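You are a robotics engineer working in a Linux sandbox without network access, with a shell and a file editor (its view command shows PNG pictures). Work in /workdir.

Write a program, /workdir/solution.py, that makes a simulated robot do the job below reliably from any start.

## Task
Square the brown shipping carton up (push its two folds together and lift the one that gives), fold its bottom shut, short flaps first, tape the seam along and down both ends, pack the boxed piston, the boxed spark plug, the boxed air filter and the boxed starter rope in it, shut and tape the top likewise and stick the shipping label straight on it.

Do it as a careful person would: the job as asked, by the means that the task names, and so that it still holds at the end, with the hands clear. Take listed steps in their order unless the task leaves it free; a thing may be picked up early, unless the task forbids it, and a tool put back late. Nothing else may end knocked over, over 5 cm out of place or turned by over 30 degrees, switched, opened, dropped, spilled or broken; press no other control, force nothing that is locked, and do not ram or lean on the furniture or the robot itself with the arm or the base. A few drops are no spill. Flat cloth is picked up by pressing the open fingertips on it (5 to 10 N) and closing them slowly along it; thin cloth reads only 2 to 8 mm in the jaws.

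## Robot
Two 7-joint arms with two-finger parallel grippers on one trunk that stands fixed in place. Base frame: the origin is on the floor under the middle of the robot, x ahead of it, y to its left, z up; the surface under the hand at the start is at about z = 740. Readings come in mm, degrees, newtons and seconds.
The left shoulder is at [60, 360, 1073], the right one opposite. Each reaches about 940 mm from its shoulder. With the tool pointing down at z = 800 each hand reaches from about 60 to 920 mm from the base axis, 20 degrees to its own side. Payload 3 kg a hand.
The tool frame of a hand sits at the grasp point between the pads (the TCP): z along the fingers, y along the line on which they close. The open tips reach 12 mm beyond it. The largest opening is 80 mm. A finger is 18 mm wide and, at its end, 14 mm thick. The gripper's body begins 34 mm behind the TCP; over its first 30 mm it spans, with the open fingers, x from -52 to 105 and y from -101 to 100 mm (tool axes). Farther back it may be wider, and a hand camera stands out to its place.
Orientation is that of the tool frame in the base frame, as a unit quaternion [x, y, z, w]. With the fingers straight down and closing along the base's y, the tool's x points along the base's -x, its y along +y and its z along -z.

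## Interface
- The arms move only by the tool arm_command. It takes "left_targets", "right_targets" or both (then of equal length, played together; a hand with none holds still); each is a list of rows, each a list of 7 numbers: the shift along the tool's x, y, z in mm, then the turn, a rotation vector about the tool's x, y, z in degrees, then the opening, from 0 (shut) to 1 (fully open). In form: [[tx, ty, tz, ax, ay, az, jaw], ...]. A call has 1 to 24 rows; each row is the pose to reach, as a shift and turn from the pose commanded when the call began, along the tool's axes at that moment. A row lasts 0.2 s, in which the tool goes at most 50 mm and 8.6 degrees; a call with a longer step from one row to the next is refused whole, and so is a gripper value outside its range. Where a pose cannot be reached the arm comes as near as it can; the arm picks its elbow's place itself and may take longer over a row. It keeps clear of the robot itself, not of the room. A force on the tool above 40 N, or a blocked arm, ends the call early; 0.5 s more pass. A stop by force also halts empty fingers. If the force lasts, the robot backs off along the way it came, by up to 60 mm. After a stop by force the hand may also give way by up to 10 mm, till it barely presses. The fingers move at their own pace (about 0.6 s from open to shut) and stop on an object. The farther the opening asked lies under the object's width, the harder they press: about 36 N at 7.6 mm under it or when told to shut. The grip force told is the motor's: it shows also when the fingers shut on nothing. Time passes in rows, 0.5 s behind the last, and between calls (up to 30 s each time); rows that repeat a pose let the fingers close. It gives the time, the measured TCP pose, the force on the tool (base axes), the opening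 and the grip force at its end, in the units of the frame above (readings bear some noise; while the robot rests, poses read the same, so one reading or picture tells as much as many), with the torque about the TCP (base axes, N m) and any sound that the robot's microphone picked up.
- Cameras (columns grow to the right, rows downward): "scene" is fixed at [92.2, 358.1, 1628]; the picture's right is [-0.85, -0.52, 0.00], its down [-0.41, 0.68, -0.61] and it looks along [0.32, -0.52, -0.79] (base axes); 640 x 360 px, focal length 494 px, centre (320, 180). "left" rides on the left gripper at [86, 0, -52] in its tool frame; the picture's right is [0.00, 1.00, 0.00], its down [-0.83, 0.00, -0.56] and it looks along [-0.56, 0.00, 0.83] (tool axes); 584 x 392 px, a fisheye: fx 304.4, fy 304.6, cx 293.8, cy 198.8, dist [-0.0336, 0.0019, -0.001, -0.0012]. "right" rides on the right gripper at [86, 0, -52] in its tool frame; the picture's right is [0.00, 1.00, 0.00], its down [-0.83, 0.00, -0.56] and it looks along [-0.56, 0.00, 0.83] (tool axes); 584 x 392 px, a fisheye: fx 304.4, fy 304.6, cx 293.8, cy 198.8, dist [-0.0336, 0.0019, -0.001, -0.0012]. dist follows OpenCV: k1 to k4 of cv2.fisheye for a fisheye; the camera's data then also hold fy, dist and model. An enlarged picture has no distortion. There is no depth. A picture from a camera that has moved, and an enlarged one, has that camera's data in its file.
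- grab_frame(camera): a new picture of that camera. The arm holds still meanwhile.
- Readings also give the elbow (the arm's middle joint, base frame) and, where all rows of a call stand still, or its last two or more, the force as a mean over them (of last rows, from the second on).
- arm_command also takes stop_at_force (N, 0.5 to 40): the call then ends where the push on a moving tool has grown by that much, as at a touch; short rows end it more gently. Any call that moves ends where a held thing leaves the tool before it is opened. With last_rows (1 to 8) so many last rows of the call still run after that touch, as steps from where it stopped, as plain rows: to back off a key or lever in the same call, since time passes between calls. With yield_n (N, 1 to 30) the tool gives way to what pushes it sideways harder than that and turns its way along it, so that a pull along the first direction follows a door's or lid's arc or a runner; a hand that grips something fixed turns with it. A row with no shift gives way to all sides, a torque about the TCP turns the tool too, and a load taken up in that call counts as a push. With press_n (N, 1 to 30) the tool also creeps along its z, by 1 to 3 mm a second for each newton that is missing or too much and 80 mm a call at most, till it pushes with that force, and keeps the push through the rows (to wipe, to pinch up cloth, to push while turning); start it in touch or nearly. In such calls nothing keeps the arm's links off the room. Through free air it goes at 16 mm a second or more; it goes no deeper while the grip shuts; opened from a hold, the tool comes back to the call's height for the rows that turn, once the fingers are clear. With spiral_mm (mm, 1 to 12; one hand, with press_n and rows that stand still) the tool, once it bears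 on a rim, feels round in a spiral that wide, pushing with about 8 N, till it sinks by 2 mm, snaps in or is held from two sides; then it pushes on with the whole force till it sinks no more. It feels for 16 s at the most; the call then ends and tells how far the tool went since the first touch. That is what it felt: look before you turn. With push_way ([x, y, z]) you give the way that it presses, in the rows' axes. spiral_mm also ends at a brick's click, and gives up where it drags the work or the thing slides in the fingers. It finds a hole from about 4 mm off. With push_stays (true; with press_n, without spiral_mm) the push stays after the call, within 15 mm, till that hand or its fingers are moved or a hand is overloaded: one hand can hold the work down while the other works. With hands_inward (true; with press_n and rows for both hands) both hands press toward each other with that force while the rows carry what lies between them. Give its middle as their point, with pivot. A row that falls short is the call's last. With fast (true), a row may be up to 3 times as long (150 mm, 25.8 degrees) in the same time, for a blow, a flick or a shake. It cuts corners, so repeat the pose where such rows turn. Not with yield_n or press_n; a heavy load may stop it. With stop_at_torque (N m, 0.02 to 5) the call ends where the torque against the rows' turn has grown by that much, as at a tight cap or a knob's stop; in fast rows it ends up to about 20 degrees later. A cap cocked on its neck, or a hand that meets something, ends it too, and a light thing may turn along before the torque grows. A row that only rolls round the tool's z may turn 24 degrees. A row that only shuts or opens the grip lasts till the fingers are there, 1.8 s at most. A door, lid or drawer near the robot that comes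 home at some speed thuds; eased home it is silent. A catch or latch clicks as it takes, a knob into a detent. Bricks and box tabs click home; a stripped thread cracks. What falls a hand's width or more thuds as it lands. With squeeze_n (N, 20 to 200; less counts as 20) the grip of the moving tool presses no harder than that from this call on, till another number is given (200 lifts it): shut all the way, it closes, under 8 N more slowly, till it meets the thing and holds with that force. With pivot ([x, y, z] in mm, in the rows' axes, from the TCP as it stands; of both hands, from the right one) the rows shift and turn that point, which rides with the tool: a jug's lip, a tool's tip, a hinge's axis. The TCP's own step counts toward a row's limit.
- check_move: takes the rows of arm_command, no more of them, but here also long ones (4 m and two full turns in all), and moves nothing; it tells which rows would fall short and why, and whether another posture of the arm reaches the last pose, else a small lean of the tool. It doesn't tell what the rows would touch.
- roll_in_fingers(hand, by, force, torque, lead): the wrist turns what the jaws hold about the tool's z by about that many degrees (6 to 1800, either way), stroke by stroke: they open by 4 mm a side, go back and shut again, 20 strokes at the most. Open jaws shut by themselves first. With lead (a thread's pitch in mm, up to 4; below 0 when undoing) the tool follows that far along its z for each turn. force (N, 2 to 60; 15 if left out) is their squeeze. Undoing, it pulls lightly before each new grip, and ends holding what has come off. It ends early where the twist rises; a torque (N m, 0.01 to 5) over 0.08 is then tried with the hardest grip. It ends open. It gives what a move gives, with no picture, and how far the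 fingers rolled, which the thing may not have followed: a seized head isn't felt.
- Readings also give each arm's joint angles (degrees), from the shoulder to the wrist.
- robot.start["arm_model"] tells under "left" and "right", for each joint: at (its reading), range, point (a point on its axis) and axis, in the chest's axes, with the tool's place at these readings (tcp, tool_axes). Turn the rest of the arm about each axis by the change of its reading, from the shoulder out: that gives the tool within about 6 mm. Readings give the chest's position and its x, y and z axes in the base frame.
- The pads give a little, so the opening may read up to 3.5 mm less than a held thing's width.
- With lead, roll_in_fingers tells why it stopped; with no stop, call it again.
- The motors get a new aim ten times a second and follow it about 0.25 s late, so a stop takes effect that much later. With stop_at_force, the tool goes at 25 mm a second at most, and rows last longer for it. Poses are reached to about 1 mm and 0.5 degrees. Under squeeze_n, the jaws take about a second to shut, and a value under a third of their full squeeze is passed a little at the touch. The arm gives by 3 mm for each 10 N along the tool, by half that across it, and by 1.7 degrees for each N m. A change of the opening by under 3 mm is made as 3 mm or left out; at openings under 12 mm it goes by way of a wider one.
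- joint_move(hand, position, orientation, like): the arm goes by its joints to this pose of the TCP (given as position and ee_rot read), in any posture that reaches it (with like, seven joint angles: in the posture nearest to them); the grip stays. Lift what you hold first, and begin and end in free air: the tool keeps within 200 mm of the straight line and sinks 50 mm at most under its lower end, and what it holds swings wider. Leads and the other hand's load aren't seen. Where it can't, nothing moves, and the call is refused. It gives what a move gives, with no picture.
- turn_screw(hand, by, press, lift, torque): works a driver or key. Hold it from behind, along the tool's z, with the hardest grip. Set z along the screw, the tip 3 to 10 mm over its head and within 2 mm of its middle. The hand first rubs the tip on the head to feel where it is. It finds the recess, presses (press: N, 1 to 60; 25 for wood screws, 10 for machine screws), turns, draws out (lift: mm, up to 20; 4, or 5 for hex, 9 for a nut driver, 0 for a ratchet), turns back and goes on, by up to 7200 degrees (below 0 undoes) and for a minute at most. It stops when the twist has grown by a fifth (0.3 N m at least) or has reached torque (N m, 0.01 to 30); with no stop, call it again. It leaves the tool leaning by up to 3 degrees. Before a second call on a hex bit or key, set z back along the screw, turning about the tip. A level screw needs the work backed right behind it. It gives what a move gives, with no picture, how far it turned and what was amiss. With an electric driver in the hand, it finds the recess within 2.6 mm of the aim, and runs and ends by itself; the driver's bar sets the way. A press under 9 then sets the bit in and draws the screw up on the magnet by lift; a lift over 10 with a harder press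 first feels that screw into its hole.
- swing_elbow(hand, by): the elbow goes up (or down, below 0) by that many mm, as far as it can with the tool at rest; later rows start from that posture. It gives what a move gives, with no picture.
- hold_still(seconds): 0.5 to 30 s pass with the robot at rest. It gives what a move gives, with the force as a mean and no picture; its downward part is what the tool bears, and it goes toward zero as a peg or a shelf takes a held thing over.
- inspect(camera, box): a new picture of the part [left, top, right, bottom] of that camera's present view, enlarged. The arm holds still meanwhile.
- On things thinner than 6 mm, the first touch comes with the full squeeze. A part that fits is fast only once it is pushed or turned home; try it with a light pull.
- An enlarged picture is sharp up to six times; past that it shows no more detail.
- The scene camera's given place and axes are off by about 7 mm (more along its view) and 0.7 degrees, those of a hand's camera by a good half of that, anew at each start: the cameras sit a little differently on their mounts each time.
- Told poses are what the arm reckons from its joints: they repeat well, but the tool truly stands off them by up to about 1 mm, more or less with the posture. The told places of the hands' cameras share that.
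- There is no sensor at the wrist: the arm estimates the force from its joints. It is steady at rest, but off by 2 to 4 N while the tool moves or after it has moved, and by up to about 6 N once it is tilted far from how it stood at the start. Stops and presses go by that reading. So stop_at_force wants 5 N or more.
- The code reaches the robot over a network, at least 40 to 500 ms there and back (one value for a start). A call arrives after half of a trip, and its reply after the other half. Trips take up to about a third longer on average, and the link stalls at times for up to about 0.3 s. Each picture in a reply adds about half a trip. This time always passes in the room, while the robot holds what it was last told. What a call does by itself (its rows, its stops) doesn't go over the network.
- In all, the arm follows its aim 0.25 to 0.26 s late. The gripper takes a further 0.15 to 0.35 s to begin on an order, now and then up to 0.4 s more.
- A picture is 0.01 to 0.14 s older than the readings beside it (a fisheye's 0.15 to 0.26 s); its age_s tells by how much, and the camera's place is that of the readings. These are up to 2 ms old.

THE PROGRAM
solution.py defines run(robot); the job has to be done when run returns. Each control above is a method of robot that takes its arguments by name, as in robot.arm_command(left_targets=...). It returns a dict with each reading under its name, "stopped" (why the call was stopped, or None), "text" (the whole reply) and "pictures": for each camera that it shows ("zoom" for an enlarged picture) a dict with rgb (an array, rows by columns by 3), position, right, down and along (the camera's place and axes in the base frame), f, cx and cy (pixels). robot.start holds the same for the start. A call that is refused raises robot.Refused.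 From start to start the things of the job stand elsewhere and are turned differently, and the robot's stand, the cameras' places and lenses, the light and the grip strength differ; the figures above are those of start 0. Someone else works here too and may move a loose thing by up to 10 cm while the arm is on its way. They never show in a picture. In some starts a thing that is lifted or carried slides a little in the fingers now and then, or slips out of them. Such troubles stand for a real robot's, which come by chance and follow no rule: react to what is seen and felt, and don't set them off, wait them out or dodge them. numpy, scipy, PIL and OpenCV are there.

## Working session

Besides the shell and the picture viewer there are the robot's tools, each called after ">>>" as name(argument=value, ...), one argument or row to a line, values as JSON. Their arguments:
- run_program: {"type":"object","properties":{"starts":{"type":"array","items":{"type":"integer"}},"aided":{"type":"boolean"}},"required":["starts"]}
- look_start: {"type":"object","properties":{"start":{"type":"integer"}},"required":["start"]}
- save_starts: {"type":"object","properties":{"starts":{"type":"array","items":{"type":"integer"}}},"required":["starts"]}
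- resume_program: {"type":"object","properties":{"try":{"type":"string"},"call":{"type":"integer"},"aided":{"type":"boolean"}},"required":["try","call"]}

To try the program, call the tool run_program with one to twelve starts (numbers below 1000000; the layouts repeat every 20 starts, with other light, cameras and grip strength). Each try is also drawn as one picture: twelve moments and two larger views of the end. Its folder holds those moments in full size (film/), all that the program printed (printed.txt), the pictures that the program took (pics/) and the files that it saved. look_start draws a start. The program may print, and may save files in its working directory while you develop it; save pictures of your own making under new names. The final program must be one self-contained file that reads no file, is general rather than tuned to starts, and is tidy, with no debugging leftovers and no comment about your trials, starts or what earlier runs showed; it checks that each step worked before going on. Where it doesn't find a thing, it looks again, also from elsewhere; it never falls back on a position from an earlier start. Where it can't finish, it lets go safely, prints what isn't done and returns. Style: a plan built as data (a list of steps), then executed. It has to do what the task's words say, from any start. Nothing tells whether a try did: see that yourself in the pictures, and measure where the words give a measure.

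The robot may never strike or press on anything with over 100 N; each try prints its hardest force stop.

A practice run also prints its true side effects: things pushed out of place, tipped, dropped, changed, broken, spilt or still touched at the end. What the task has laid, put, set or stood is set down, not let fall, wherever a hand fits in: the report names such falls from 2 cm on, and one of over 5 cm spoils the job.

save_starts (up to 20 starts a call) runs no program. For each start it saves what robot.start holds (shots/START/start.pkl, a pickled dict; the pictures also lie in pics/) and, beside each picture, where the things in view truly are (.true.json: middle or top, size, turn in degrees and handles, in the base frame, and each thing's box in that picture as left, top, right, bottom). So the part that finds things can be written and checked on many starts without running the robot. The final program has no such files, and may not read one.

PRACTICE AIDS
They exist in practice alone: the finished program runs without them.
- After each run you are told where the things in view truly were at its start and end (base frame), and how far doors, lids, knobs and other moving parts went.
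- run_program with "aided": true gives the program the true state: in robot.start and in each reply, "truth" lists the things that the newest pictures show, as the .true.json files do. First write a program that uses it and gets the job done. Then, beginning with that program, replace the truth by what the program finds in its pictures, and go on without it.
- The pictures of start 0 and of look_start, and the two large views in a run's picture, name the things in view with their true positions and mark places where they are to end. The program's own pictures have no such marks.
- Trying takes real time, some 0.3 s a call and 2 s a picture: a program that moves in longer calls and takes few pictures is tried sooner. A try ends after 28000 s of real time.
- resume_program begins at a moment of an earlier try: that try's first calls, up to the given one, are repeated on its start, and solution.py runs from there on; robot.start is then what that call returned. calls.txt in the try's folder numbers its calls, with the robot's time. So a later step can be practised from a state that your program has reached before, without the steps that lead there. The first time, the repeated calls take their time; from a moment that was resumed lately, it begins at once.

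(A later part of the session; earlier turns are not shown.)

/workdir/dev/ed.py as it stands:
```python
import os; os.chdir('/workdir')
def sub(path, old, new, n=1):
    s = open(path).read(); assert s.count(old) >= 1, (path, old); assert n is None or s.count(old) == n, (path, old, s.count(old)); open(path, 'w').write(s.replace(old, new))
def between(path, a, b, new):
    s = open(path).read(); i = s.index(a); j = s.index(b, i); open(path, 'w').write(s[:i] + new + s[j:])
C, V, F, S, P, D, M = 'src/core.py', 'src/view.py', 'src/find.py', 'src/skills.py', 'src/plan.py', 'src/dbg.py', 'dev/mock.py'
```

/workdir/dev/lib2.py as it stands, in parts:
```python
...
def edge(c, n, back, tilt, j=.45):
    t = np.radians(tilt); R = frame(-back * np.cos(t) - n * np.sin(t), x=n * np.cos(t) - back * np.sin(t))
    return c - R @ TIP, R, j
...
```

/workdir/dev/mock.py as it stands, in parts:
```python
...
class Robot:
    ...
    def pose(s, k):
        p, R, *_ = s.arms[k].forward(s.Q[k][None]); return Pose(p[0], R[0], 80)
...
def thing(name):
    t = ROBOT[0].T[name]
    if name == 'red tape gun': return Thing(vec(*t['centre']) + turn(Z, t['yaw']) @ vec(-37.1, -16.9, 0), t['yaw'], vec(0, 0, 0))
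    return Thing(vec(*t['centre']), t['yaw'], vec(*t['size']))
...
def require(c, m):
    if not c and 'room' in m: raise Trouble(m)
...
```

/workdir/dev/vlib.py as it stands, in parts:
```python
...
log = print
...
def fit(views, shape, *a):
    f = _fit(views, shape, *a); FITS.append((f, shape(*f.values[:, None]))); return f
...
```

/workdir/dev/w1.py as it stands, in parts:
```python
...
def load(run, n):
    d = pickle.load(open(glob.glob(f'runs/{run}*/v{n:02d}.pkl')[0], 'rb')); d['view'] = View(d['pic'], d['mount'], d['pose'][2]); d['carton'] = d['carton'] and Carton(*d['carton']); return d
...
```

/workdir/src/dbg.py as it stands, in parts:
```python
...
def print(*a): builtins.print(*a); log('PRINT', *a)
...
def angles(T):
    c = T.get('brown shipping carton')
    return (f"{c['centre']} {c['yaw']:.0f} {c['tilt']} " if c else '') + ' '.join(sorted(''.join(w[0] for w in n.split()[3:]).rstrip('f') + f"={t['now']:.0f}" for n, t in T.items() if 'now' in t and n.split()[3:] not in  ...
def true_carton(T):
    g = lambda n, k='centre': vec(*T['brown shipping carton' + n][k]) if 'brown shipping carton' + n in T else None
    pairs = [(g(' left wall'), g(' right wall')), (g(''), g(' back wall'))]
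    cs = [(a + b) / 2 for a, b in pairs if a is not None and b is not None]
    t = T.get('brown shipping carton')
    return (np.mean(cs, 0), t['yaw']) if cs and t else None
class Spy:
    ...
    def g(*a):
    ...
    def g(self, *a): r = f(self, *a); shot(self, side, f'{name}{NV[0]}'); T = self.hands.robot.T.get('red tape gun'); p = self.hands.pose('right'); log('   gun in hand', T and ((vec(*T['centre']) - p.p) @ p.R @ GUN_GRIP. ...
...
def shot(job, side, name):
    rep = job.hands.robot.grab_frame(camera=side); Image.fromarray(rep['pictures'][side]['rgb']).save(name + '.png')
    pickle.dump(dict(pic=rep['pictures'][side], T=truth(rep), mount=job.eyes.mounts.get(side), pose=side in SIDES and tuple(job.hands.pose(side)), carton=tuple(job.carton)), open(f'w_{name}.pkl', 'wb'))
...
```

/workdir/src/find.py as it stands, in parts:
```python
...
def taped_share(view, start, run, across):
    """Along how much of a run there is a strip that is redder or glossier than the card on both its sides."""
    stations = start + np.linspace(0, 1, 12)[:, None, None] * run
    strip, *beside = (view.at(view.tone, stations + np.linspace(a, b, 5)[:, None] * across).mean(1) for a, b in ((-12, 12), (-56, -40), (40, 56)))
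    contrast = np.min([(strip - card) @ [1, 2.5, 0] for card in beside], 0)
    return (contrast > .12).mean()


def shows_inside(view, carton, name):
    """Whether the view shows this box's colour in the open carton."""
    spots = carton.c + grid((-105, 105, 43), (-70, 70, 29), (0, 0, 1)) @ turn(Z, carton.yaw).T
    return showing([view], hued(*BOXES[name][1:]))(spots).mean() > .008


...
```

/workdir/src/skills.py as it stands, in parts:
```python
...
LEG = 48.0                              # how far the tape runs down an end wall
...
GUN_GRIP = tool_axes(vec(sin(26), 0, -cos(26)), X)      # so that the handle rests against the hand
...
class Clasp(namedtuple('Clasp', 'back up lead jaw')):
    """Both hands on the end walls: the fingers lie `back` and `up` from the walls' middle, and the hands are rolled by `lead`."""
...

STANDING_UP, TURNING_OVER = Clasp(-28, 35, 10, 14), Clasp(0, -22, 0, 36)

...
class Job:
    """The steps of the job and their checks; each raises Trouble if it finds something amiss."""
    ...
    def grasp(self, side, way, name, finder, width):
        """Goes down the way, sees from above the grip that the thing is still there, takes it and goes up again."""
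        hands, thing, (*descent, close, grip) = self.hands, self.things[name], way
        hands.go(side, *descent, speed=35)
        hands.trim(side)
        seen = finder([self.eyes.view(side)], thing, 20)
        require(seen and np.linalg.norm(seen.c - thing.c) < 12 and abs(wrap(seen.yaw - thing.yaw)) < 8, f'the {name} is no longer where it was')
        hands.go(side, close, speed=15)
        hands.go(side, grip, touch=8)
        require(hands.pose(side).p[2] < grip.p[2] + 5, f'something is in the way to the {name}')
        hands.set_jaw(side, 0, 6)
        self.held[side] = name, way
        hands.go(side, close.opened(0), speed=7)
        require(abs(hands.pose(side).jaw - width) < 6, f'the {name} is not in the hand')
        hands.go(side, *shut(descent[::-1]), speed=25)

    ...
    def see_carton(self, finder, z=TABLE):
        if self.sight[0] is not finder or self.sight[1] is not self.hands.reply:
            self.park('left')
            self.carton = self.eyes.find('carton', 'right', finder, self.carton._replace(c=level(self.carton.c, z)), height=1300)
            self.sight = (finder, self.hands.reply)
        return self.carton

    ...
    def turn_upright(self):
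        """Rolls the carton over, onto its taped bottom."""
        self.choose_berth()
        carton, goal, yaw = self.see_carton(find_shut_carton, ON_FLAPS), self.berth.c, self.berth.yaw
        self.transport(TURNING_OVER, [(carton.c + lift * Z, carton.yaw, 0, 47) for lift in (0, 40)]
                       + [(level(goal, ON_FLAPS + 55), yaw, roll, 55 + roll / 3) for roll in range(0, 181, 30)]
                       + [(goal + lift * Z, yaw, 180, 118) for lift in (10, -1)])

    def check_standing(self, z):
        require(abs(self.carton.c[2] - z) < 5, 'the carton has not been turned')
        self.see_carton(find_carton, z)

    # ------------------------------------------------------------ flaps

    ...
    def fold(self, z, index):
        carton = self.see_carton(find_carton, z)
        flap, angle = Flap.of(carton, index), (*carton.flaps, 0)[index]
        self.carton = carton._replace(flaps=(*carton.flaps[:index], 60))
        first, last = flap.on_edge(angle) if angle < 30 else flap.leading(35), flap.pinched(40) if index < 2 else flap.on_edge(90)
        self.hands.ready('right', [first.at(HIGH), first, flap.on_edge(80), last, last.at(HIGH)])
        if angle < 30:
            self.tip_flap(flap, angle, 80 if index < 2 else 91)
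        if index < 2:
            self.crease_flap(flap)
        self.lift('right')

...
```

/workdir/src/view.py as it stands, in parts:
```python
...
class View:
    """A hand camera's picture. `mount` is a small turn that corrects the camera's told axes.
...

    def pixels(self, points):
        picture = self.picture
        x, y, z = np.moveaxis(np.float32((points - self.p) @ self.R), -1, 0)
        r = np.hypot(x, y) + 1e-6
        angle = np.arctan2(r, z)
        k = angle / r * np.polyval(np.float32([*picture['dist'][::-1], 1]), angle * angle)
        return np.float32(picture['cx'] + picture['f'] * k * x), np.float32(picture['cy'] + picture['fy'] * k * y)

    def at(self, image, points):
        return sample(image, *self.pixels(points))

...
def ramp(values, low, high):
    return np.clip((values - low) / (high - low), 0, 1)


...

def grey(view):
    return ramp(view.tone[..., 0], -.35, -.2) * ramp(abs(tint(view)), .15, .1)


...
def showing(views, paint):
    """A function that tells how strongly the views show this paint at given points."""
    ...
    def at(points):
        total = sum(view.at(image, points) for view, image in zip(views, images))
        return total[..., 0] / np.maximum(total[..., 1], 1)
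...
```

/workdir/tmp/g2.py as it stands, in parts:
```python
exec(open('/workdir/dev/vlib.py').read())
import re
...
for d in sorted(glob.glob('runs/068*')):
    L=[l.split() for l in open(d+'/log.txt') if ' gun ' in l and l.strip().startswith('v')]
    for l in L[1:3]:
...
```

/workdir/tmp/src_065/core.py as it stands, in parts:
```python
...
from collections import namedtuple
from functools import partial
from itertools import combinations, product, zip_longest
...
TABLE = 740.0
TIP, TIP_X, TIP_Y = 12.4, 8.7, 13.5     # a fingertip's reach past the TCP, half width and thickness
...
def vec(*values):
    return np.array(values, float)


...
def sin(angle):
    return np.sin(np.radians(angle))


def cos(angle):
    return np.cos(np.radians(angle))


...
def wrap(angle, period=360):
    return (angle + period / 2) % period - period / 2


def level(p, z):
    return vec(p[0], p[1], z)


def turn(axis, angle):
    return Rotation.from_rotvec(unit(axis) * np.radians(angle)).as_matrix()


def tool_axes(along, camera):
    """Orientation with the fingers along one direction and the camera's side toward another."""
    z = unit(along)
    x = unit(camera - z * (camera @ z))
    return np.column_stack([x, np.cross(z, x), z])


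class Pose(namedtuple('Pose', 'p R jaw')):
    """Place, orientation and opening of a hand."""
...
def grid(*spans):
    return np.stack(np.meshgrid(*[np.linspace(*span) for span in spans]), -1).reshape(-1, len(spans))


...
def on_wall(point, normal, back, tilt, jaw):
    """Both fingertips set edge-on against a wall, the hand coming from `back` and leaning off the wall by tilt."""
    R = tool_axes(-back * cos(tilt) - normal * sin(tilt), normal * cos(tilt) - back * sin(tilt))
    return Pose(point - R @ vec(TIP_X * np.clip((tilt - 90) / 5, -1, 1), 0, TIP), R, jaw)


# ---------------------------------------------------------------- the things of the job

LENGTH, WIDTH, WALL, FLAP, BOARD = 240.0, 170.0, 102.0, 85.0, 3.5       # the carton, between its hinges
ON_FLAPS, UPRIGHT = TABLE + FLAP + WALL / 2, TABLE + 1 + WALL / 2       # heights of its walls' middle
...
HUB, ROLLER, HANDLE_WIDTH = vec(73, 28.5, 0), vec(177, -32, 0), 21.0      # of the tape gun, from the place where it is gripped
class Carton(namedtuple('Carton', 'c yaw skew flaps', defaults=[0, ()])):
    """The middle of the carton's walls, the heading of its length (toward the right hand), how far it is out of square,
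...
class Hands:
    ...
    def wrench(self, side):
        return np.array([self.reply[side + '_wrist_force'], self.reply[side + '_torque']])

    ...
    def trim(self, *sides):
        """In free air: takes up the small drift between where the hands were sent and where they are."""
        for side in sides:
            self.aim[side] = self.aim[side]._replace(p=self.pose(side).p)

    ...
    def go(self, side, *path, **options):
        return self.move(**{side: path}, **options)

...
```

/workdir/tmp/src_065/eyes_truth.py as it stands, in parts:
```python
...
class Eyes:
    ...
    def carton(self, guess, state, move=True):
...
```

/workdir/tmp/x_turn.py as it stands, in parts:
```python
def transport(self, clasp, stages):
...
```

View /workdir/tmp/a.png

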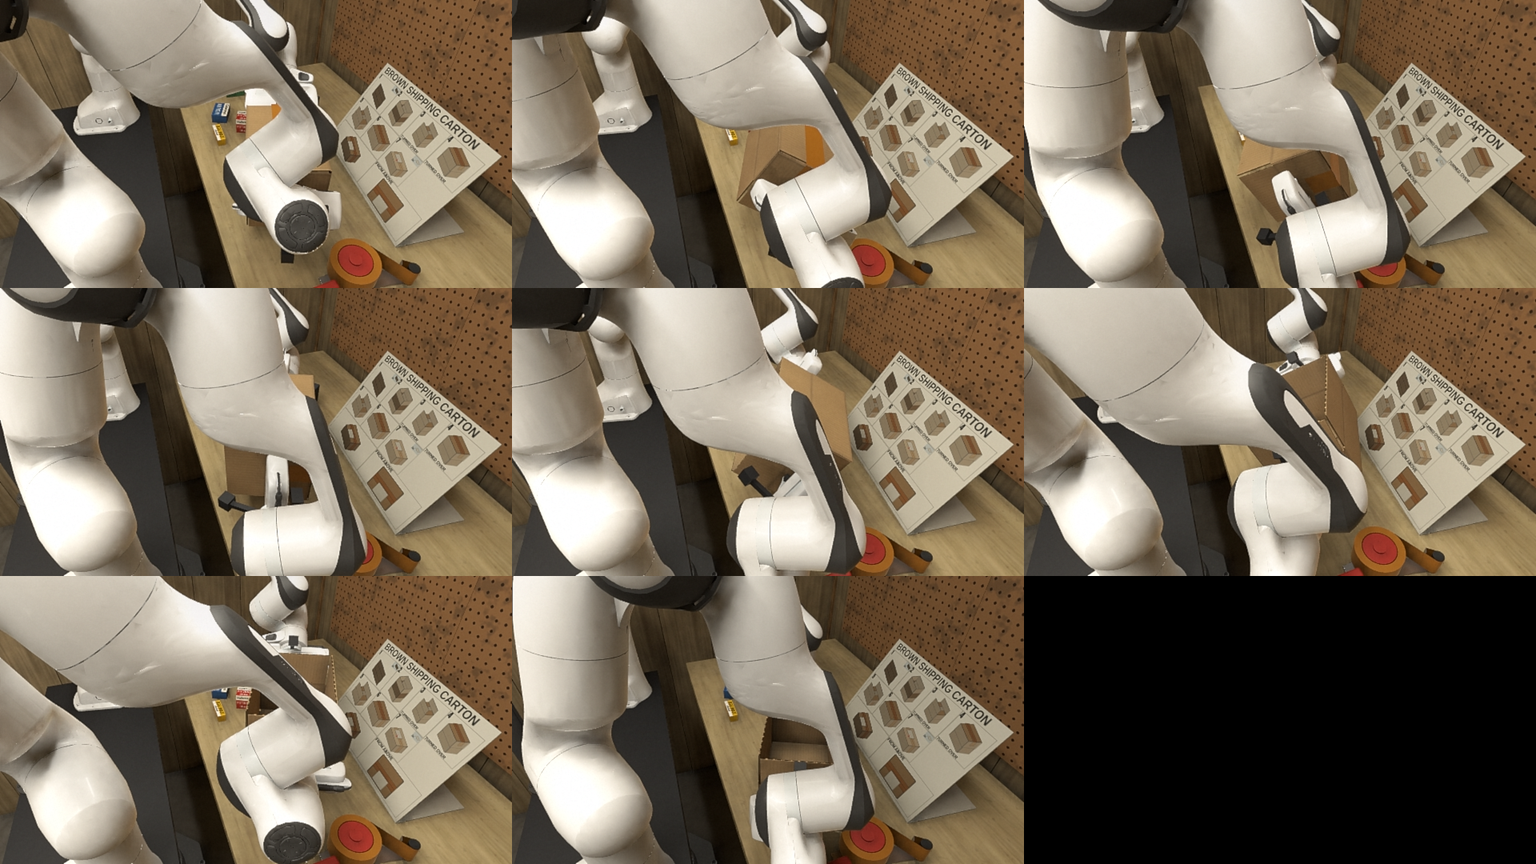

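```bash
cd /workdir; cat > tmp/h1.py <<'E'
exec(open('/workdir/dev/vlib.py').read())
import re
for d in sorted(glob.glob('runs/06[58]*')):
    out=[]
    for l in open(d+'/log.txt'):
        m=re.match(r'\s+(v\d+) (shut_carton|carton) (\S+) \[\s*(\S+)\s+(\S+?)\s*\] (\S+) .*?(\[[^\]]*\]) \|(.*)',l)
        if not m or (m[2]=='carton' and m[7]!='[]'): continue
        D=pickle.load(open(f'{d}/{m[1]}.pkl','rb')); v=View(D['pic'],D['mount'],D['pose'][2]); T=D['T']
        z=T['brown shipping carton']['centre'][2] if 'brown shipping carton' in T else 0
        shut='bb=90' in m[8] and z>850 or 'bt=9' in m[8] or 'bt=8' in m[8]
        c=Carton(vec(float(m[4]),float(m[5]),0),float(m[6])); top=ON_FLAPS+54.5 if z>850 or not shut else UPRIGHT+54.5
        P=level(c.c,top)+grid((-105,105,15),(-70,70,11),(0,0,1))@turn(Z,c.yaw).T
        t=v.at(v.tone,P[None])[0]
        out.append(f"{'SHUT' if shut else 'open'} {m[2][0]} {m[3][:3]} b{np.median(t[:,0]):.2f} q{np.percentile(t[:,0],20):.2f} t{taped_share(v,level(c.c,top)-110*c.along,220*c.along,c.across):.1f}".replace('0.','.'))
    print(d[5:], ' | '.join(dict.fromkeys(out[:5]+out[-2:])))
E
python tmp/h1.py
```

```text
065_start7 
068_start402 open c .36 b-.73 q-.94 t.1 | open s .17 b-.27 q-.53 t.0 | open s .17 b-.26 q-.53 t.0 | open s .17 b-.26 q-.54 t.0
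068_start403 open c .34 b-.75 q-.96 t.2 | SHUT s .21 b-.09 q-.19 t1.0 | SHUT s .22 b-.09 q-.19 t1.0 | SHUT s .21 b-.08 q-.19 t1.0 | open c .29 b-.61 q-.87 t.5 | SHUT s .19 b-.10 q-.15 t1.0 | SHUT s .19 b-.10 q-.16 t1.0
068_start405 open c .38 b-.66 q-.97 t.2 | SHUT s .20 b-.09 q-.18 t1.0 | SHUT s .21 b-.09 q-.18 t1.0 | open s .22 b-.55 q-.88 t.5 | SHUT s .22 b-.08 q-.18 t1.0 | SHUT s .23 b-.08 q-.15 t.8 | SHUT s .24 b-.08 q-.16 t.7
068_start406 open c .36 b-.64 q-.91 t.2 | SHUT s .26 b-.09 q-.20 t1.0 | SHUT s .26 b-.08 q-.20 t1.0 | SHUT s .26 b-.08 q-.19 t1.0
068_start412 open c .34 b-.75 q-1.00 t.1 | open s .20 b-.31 q-.42 t.1 | open s .20 b-.30 q-.42 t.1
068_start413 open c .35 b-.72 q-1.01 t.2 | SHUT s .22 b-.12 q-.21 t1.0 | open c .28 b-.62 q-.89 t.3 | open c .29 b-.64 q-.87 t.2 | SHUT s .25 b-.08 q-.15 t.8 | SHUT s .24 b-.08 q-.15 t.7
068_start418 open c .35 b-.70 q-.96 t.1 | SHUT s .26 b-.09 q-.24 t1.0 | open s .28 b-.69 q-.88 t.2 | SHUT c .23 b-.08 q-.19 t1.0 | SHUT c .22 b-.08 q-.20 t1.0 | SHUT c .22 b-.07 q-.18 t1.0
068_start419 open c .36 b-.65 q-.97 t.0 | SHUT s .23 b-.10 q-.16 t1.0 | SHUT s .23 b-.11 q-.16 t1.0 | SHUT s .23 b-.11 q-.17 t1.0 | SHUT s .22 b-.11 q-.16 t1.0 | SHUT s .26 b-.06 q-.12 t.9 | SHUT s .26 b-.06 q-.13 t1.0
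```

```bash
cd /workdir; python - <<'E'
exec(open('/workdir/dev/ed.py').read())
sub(C, '''    """Both fingertips set edge-on against a wall, the hand coming from `back` and leaning off the wall by tilt."""
    R = tool_axes(-back * cos(tilt) - normal * sin(tilt), normal * cos(tilt) - back * sin(tilt))
    return Pose(point - R @ vec(TIP_X * np.clip((tilt - 90) / 5, -1, 1), 0, TIP), R, jaw)''',
'''    """Both fingertips set edge-on against a wall, the hand coming from `back` and leaning off the wall by tilt.

    Past 90 degrees the tips rock over onto their other edge.
    """
    R = tool_axes(-back * cos(tilt) - normal * sin(tilt), normal * cos(tilt) - back * sin(tilt))
    rocked = 2 * TIP_X * (tilt > 90)
    return Pose(point - rocked * back - R @ vec(rocked - TIP_X, 0, TIP), R, jaw)''')
sub(S, "Clasp(0, -22, 0, 36)", "Clasp(0, -18, 0, 36)")
sub(V, '''def grey(view):''', '''def shaded(view):
    return ramp(view.tone[..., 0], -.28, -.38)


def grey(view):''')
sub(F, '''def shows_inside(''', '''def gapes(view, carton):
    """Whether the view goes down into the shade of an open carton, rather than onto shut flaps."""
    spots = level(carton.c, TABLE + WALL + FLAP) + grid((-105, 105, 15), (-70, 70, 11), (0, 0, 1)) @ turn(Z, carton.yaw).T
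    return showing([view], shaded)(spots).mean() > .5


def shows_inside(''')
sub(S, '''        self.transport(TURNING_OVER, [(carton.c''', '''        if gapes(self.eyes.views['right'], carton):
            self.carton = Carton(level(carton.c, UPRIGHT), carton.yaw)
            return
        self.transport(TURNING_OVER, [(carton.c''')
sub(S, '''        self.see_carton(find_carton, z)

    # ------------------------------------------------------------ flaps''', '''        carton = self.see_carton(find_carton, z)
        require(gapes(self.eyes.views['right'], carton), 'the carton is not open at the top')

    # ------------------------------------------------------------ flaps''')
sub(V, '''    def pixels(self, points):''', '''    def from_nearer(self, by):
        """The same picture, taken as if the camera sat that much farther ahead on its mount."""
        view = copy(self)
        view.p = self.p + by * self.R[:, 2]
        return view

    def pixels(self, points):''')
sub(C, "from functools import partial", "from copy import copy\nfrom functools import partial")
sub(S, '''        seen = finder([self.eyes.view(side)], thing, 20)
        require(seen and np.linalg.norm(seen.c - thing.c) < 12 and abs(wrap(seen.yaw - thing.yaw)) < 8, f'the {name} is no longer where it was')''',
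'''        view = self.eyes.view(side)
        sightings = (finder([view.from_nearer(by)], thing, 20) for by in (0, 5, -5, 10, -10))
        require(any(seen and np.linalg.norm(seen.c - thing.c) < 14 and abs(wrap(seen.yaw - thing.yaw)) < 8 for seen in sightings),
                f'the {name} is no longer where it was')''')
E
cat > tmp/g2.py <<'E'
exec(open('/workdir/dev/vlib.py').read())
for d in sorted(glob.glob('runs/068*')):
    L=[l.split() for l in open(d+'/log.txt') if ' gun ' in l and l.strip().startswith('v')]
    for l in L[2:3]:
        D=pickle.load(open(f'{d}/{l[0]}.pkl','rb')); v=View(D['pic'],D['mount'],D['pose'][2]); T=D['T']['red tape gun']
        if v.p[2]>1000: continue
        c=vec(*T['centre'])+turn(Z,T['yaw'])@vec(-37.1,-16.9,0)
        out=[]
        for by in (-10,-5,0,5,10):
            f=fit([v.from_nearer(by)],partial(gun_shape,0),[c[0],c[1],T['yaw']],[20,20,8]); out.append(f'{f.edges:.2f} {(f.values[:2]-c[:2])}')
        print(d[-3:],*out)
E
python tmp/g2.py; for s in 403 419 413 405; do echo $s; awk '/== 7 /,/== 8 /' runs/068_start$s/log.txt | grep -E 'roll_tape|bear|heard|gun in' | head -14 | sed -E 's/\| l [^|]*//; s/\| q.*//' | cut -c1-200; done
```

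```text
402 0.69 [1.4 2.8] 0.63 [0.6 2. ] 0.39 [-4.1  0.8] 0.32 [-5.2  1.2] 0.27 [-5.3  0.8]
403 0.34 [11.  -2.7] 0.39 [ 6.4 -1.6] 0.65 [ 3.7 -4.6] 0.68 [ 2.7 -4.8] 0.37 [ 4.2 -4.9]
405 0.33 [10.9  1.8] 0.39 [5.6 1.3] 0.53 [1.5 0.7] 0.72 [-0.7  0.1] 0.46 [-3.6 -0.6]
406 0.64 [-1.2  0.7] 0.70 [-2.4  0.3] 0.42 [-5.8 -0. ] 0.34 [-6.9  0.5] 0.27 [-6.5  0.8]
412 0.72 [-0.6 -2.8] 0.52 [-2.1 -2.9] 0.36 [-4.2 -1.9] 0.29 [-8. -2.] 0.27 [-1.9 -1.1]
413 0.34 [ 7.  -0.5] 0.41 [-1.5 -2.5] 0.69 [-1.9 -2.3] 0.62 [-2.8 -2.6] 0.36 [-6.6 -2.3]
419 0.34 [7.2 2.3] 0.41 [5.6 2.4] 0.69 [-0.  2.] 0.67 [-1.   1.6] 0.38 [-4.7  1.5]
403
   gun in hand (array([36.4, 17.6, -1.6]), 1.0, 1)
   gun in hand (array([36.8, 17.6, -1.2]), -179.0, 90)
  . #163 roll_tape+3 | r z1060 d[-0.4  0.4  0.5] F[ 2.4 -3.2  0. ] w22.1 g20 T[-28. -60.   4.] 
  . #164 bear+7 | r z1059 d[-0.1  0.2 -0.4] F[ 0.5 -3.6  0.7] w22.1 g20 T[-32. -85.   0.] 
  . #165 bear+7 | r z1060 d[ 0.6 -0.6  0.2] F[ 1.4 -3.8  0. ] w22.1 g20 T[-28. -77.  -2.] 
  . #166 bear+7 | r z1060 d[ 0.7 -0.1  0.1] F[ 1.5 -2.5 -0.1] w22.1 g20 T[-21. -83.  -4.] 
  . #167 bear+7 | r z1059 d[-0.   0.4 -0.5] F[ 2.5 -0.8 -0.4] w22.1 g20 T[ 17. -88.   8.] 
   > #168 heard: rip
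  . #168 roll_tape+8 | r z1126 d[ 0.2 -0.6 -0.8] F[ 1.8 -3.4 -1.5] w22.1 g20 T[-27. -60.  -1.] 
  . #169 roll_tape+10 | r z1126 d[ 0.2 -0.2 -0.3] F[ 1.4 -2.9 -0.6] w22.1 g20 T[-32. -65.   6.] 
  . #170 bear+7 | r z1121 d[-0.  -0.6  0.1] F[ 1.1 -2.4  0.4] w22.1 g20 T[-39. -80.  19.] 
   > #171 heard: snap, rip
  . #171 bear+7 | r z1120 d[ 0.5 -0.4  1.2] F[ 1.  -1.9  6.3] w22.1 g20 T[-39. -89.  15.] 
  . #172 bear+7 | r z1120 d[ 0.5 -0.4  1.8] F[ 0.9 -1.9  7.4] w22.1 g20 T[-39. -87.  13.] 
419
   gun in hand (array([37.4, 17.6, -0.5]), 2.0, 1)
   gun in hand (array([37.4, 17.8, -0.8]), 158.0, 91)
  . #161 roll_tape+3 | r z1060 d[-0.4  0.5  0. ] F[-2.5  2.8 -6.3] w21.8 g21 T[  3.  13. -19.] 
  . #162 bear+7 | r z1060 d[ 0.2 -0.   0.1] F[-2.   0.8 -5.1] w21.8 g21 T[ -5.   5. -26.] 
  . #163 bear+7 | r z1059 d[ 0.5 -0.2 -0.2] F[-1.9  3.5 -5.1] w21.8 g21 T[  1. -10.   0.] 
  . #164 bear+7 | r z1060 d[0.7 0.4 0.2] F[-0.8  5.4 -6.2] w21.8 g21 T[27. -6.  4.] 
  . #165 bear+7 | r z1060 d[1.1 0.5 0.4] F[-0.4  4.4 -5.5] w21.8 g21 T[ 54. -20.  -5.] 
   > #166 heard: rip
  . #166 roll_tape+8 | r z1126 d[ 0.2 -0.6 -0.4] F[-1.9  0.8 -7.2] w21.8 g21 T[ 14.  40. -22.] 
  . #167 roll_tape+10 | r z1126 d[ 0.6 -0.3 -0.1] F[-1.6  1.5 -6.3] w21.8 g21 T[ 9. 46. -9.] 
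  . #168 bear+7 | r z1121 d[ 0.  -0.5  0.1] F[-1.7  2.  -5.9] w21.8 g21 T[ -3.  19. -15.] 
   > #169 heard: snap, rip
  . #169 bear+7 | r z1120 d[ 0.  -0.4  2.1] F[-1.1  2.1  1.9] w21.8 g22 T[-13.  19. -20.] 
  . #170 roll_tape+12 | r z1121 d[0.8 0.3 2.4] F[-2.2  2.1 -0.7] w21.8 g21 T[ -9.  24. -28.] 
413
   gun in hand (array([36.5, 19. , -0.8]), 1.0, 0)
   gun in hand (array([36.7, 17.9, -1.2]), 150.0, 90)
  . #146 roll_tape+3 | r z1060 d[-0.3  0.1  0.7] F[ 5.3  4.4 -4.6] w22.0 g29 T[-62.  49.  48.] 
  . #147 bear+7 | r z1060 d[ 0.3 -0.2  0. ] F[ 5.6  4.  -4.5] w22.0 g29 T[-52.  42.  63.] 
  . #148 bear+7 | r z1058 d[-0.   0.2 -1. ] F[ 5.4  4.3 -3.6] w22.0 g29 T[-54.  39.  50.] 
  . #149 bear+7 | r z1059 d[ 0.1  0.5 -0.1] F[ 5.8  6.5 -3.6] w22.0 g29 T[-35.  32.  58.] 
  . #150 bear+7 | r z1059 d[ 0.5  0.7 -0.9] F[ 5.7  7.1 -2.8] w22.0 g29 T[-16.  10.  59.] 
   > #151 heard: rip, rip
  . #151 roll_tape+8 | r z1126 d[ 0.4  0.  -0.8] F[ 4.7  2.2 -4.3] w22.0 g28 T[-29.  30.  45.] 
  . #152 roll_tape+10 | r z1126 d[-0.3  0.6 -1. ] F[ 5.4  3.5 -3.3] w22.0 g29 T[-46.  23.  56.] 
  . #153 bear+7 | r z1120 d[ 0.5 -0.2 -1. ] F[ 4.6  4.7 -2.7] w22.0 g29 T[-66.  20.  55.] 
   > #154 heard: rip
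  . #154 bear+7 | r z1119 d[-0.2  0.4  0.9] F[4.5 4.8 1. ] w22.0 g29 T[-77.  23.  51.] 
  . #155 bear+7 | r z1119 d[0.1 0.  2. ] F[4.1 5.5 6.1] w22.0 g30 T[-75.  27.  53.] 
405
   gun in hand (array([37. , 17.6, -1.7]), 2.0, 1)
   gun in hand (array([36. , 17.4, -2. ]), 169.0, 91)
  . #164 roll_tape+3 | r z1059 d[ 0.2 -0.3 -0.2] F[-0.5  1.4 -5.5] w21.9 g23 T[-14.  41. -15.] 
  . #165 bear+7 | r z1059 d[-0.5  0.1 -0.3] F[ 1.3  1.8 -6.8] w21.9 g23 T[ 2. 61.  2.] 
  . #166 bear+7 | r z1060 d[0.2 0.8 0.5] F[-1.4  3.  -7.4] w21.9 g23 T[ 37.  32. -20.] 
  . #167 bear+7 | r z1060 d[-0.  1.  0.] F[-0.1  3.8 -6.1] w22.1 g23 T[ 33.  21. -14.] 
  . #168 bear+7 | r z1060 d[0.6 1.  0.2] F[ 0.2  3.8 -6.3] w22.1 g23 T[ 44.  13. -22.] 
   > #169 heard: rip, rip, rip
  . #169 roll_tape+8 | r z1127 d[-0.2  0.7  0.4] F[-1.9  0.  -5.8] w22.1 g23 T[-10.  27. -31.] 
  . #170 roll_tape+10 | r z1127 d[-0.   0.1  0.3] F[-1.   0.9 -5.5] w22.1 g23 T[-14.  24. -25.] 
  . #171 bear+7 | r z1121 d[-0.   0.3  0.5] F[-0.1  0.4 -5.2] w22.1 g23 T[-10.  29. -19.] 
  . #172 bear+7 | r z1119 d[0.4 0.6 1.2] F[ 0.9 -0.2 -0.7] w22.1 g23 T[-11.  32. -21.] 
   > #173 heard: rip
  . #173 bear+7 | r z1119 d[-0.1  0.9  2.3] F[ 0.1 -0.3  2.3] w22.1 g23 T[-26.  31. -23.] 
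```

```bash
cd /workdir; cat > tmp/x_wall.py <<'E'
def push(self, pose, normal, unloaded):
    arm = pose.R @ GUN_GRIP.T @ ROLLER / 1000; weights = vec(1, 18)[:, None]
    wrenches = np.array([(weights * [axis, np.cross(arm, axis)]).ravel() for axis in np.eye(3)]).T
    return normal @ np.linalg.lstsq(wrenches, (weights * (self.hands.wrench('right') - unloaded)).ravel())[0]
def roll_tape(self, carton):
    hands, roller, along = self.hands, partial(rolling, carton), carton.along
    hands.go('right', roller(-155, -LEG), speed=10)
    hands.trim('right'); unloaded = hands.wrench('right')
    def note(a, h):
        hands.heard.clear(); hands.go('right', roller(a, h), speed=4); f = push(self, roller(a, h), -along, unloaded); heard = list(hands.heard)
        shot(self, 'right', 'x'); T = hands.robot.T; g = T.get('red tape gun'); p = hands.pose('right'); c = true_carton(T)
        log('   AT', a, h, f'f={f:.1f} jaw {p.jaw}', g and (vec(*g['centre']) - p.p) @ p.R @ GUN_GRIP.T, c and (c[0] - carton.c) @ along, heard, (hands.wrench('right')[1] - unloaded[1]) @ carton.across * 100 // 1)
    for a in (-142, -139, -136, -134, -132, -130, -128, -126, -124): note(a, -LEG)
    for h in (-40, -32, -24, -16, -8, 0, 6, 12): note(-124, h)
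    raise SystemExit
Job.roll_tape = roll_tape
E
src/mk 068_start403 7 -l 7 -x tmp/x_wall.py
```

```text
resume 068_start403 137
ok 1777 lines
```

>>> resume_program(
  try="068_start403",
  call=137,
  aided=true,
)

```text
start 403: the program ran to its end; ended at 410 s after 60 calls; force stops 0; side effects: parcel back bottom is still touched; parcel front bottom is still touched; parcel gun is still touched; picture: runs/070_start403/film.png
truly, at the start (base frame, mm): brown shipping carton middle [505.0, -54.0, 742.0], turned -82.0 degrees; boxed piston middle [410.0, 161.0, 768.0], turned -121.0 degrees; brown shipping carton inside top [461.0, -61.0, 828.0], turned -82.0 degrees; boxed spark plug middle [431.0, 283.0, 753.0], turned 68.0 degrees; boxed air filter middle [534.0, 198.0, 757.0], turned -176.0 degrees; boxed starter rope middle [553.0, 120.0, 755.0], turned 91.0 degrees; shipping label middle [633.0, 238.0, 815.0], turned -87.0 degrees; brown shipping carton back wall middle [530.0, -223.0, 752.0], turned to 178.0 degrees (shut 90.0, open 0.0); brown shipping carton back top flap middle [623.0, -209.0, 752.0], turned to 0.0 degrees (shut 90.0, open 0.0); brown shipping carton back bottom flap middle [437.0, -236.0, 752.0], turned to 0.0 degrees (shut 90.0, open 0.0); label feeder middle [659.0, 240.0, 777.0], turned -87.0 degrees; brown shipping carton left wall middle [500.0, -20.0, 749.0], turned to 2.0 degrees (shut 90.0, open 0.0); brown shipping carton front top flap middle [598.0, -41.0, 742.0], turned to 0.0 degrees (shut 90.0, open 0.0); brown shipping carton front bottom flap middle [413.0, -68.0, 742.0], turned to 0.0 degrees (shut 90.0, open 0.0); brown shipping carton left top flap middle [589.0, -7.0, 749.0], turned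 to 0.0 degrees (shut 90.0, open 0.0); brown shipping carton left bottom flap middle [411.0, -33.0, 749.0], turned to 0.0 degrees (shut 90.0, open 0.0)
truly, at the end (base frame, mm): brown shipping carton middle [411.0, -158.0, 876.0], turned -114.0 degrees; boxed piston middle [410.0, 161.0, 768.0], turned -121.0 degrees; brown shipping carton inside top [490.0, -193.0, 921.0], turned -114.0 degrees; boxed spark plug middle [431.0, 283.0, 753.0], turned 68.0 degrees; boxed air filter middle [534.0, 198.0, 757.0], turned -176.0 degrees; boxed starter rope middle [553.0, 120.0, 755.0], turned 91.0 degrees; shipping label middle [633.0, 238.0, 815.0], turned -87.0 degrees; brown shipping carton right bottom flap middle [459.0, -268.0, 923.0], turned to 90.0 degrees (shut 90.0, open 0.0); red tape gun middle [556.0, -37.0, 1082.0], turned 169.0 degrees; brown shipping carton back bottom flap middle [528.0, -216.0, 927.0], turned to 90.3 degrees (shut 90.0, open 0.0); brown shipping carton front bottom flap middle [450.0, -175.0, 927.0], turned to 90.3 degrees (shut 90.0, open 0.0); brown shipping carton back wall middle [567.0, -233.0, 876.0], turned to 92.2 degrees (shut 90.0, open 0.0); brown shipping carton left bottom flap middle [519.0, -123.0, 923.0], turned to 90.0 degrees (shut 90.0, open 0.0); brown shipping carton back top flap middle [566.0, -233.0, 783.0], turned to 1.4 degrees (shut 90.0, open 0.0); brown shipping carton front top flap middle [411.0, -158.0, 783.0], turned to 0.6 degrees (shut 90.0, open 0.0); brown shipping carton left wall middle [538.0, -84.0, 876.0], turned to 87.8 degrees (shut 90.0, open 0.0)
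truly, parts that move: brown shipping carton back wall turns from 90 (shut) to 0 (open) degrees: 178 at the start, 45 to 178 on the way, 92.2 at the end; brown shipping carton back top flap turns from 90 (shut) to 0 (open) degrees: 0 at the start, -2.5 to 5.7 on the way, 1.4 at the end; brown shipping carton back bottom flap turns from 90 (shut) to 0 (open) degrees: 0 at the start, -1.5 to 90.3 on the way, 90.3 at the end; brown shipping carton left wall turns from 90 (shut) to 0 (open) degrees: 2 at the start, 2 to 135 on the way, 87.8 at the end; brown shipping carton front top flap turns from 90 (shut) to 0 (open) degrees: 0 at the start, -2.5 to 6.3 on the way, 0.6 at the end; brown shipping carton front bottom flap turns from 90 (shut) to 0 (open) degrees: 0 at the start, -2 to 90.3 on the way, 90.3 at the end; brown shipping carton left top flap turns from 90 (shut) to 0 (open) degrees: 0 at the start, 0 to 0 on the way, -0 at the end; brown shipping carton left bottom flap turns from 90 (shut) to 0 (open) degrees: 0 at the start, -0.5 to 156.4 on the way, 90 at the end
```

```bash
cd /workdir; grep -E ' AT |gun in' runs/070*/log.txt | cut -c1-200
```

```text
   gun in hand (array([37. , 17.8,  0. ]), 1.0, 0)
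   gun in hand (array([37.4, 17.3, -0.8]), 180.0, 90)
   AT -142 -48.0 f=0.0 jaw 22.1 [37.2 17.4 -0.4] -1.6701190462378852 [] -5.0
   AT -139 -48.0 f=0.2 jaw 22.1 [37.9 17.2 -0.1] -1.6701190462378852 [] -1.0
   AT -136 -48.0 f=2.4 jaw 22.1 [37.9 17.1 -0.8] -1.6701190462378852 [] 40.0
   AT -134 -48.0 f=3.4 jaw 22.1 [37.  17.5 -0.4] -1.6701190462378852 [] 59.0
   AT -132 -48.0 f=3.8 jaw 22.1 [37.8 18.5 -0.7] -1.6701190462378852 [] 68.0
   AT -130 -48.0 f=3.7 jaw 22.3 [37.6 18.5 -0.8] -1.6701190462378852 ['heard: rip'] 66.0
   AT -128 -48.0 f=3.9 jaw 22.5 [36.8 18.9 -0.9] -1.6701190462378852 [] 71.0
   AT -126 -48.0 f=3.4 jaw 22.7 [36.4 19.3 -0.8] -1.6701190462378852 [] 63.0
   AT -124 -48.0 f=3.6 jaw 22.9 [37.  19.1 -0.2] -1.6701190462378852 [] 63.0
   AT -124 -40 f=3.7 jaw 22.9 [36.5 19.1 -0.2] -1.6701190462378852 [] 69.0
   AT -124 -32 f=3.5 jaw 22.9 [37.2 19.4  0.1] -1.6701190462378852 ['heard: rip'] 63.0
   AT -124 -24 f=4.0 jaw 22.9 [37.1 19.5 -0.5] -1.2136440582189552 [] 74.0
   AT -124 -16 f=4.1 jaw 22.9 [37.2 19.6 -1. ] -0.7571690702000251 [] 75.0
   AT -124 -8 f=3.3 jaw 22.9 [36.4 19.2 -0.4] -1.6701190462378852 [] 64.0
   AT -124 0 f=3.1 jaw 22.9 [37.2 19.4 -0.2] -1.6701190462378852 [] 58.0
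   AT -124 6 f=1.5 jaw 22.7 [36.9 18.8 -0.5] -1.2136440582189552 [] 30.0
   AT -124 12 f=0.3 jaw 22.1 [38.2 17.2 -0.4] -1.2136440582189552 ['heard: rip'] 2.0
```

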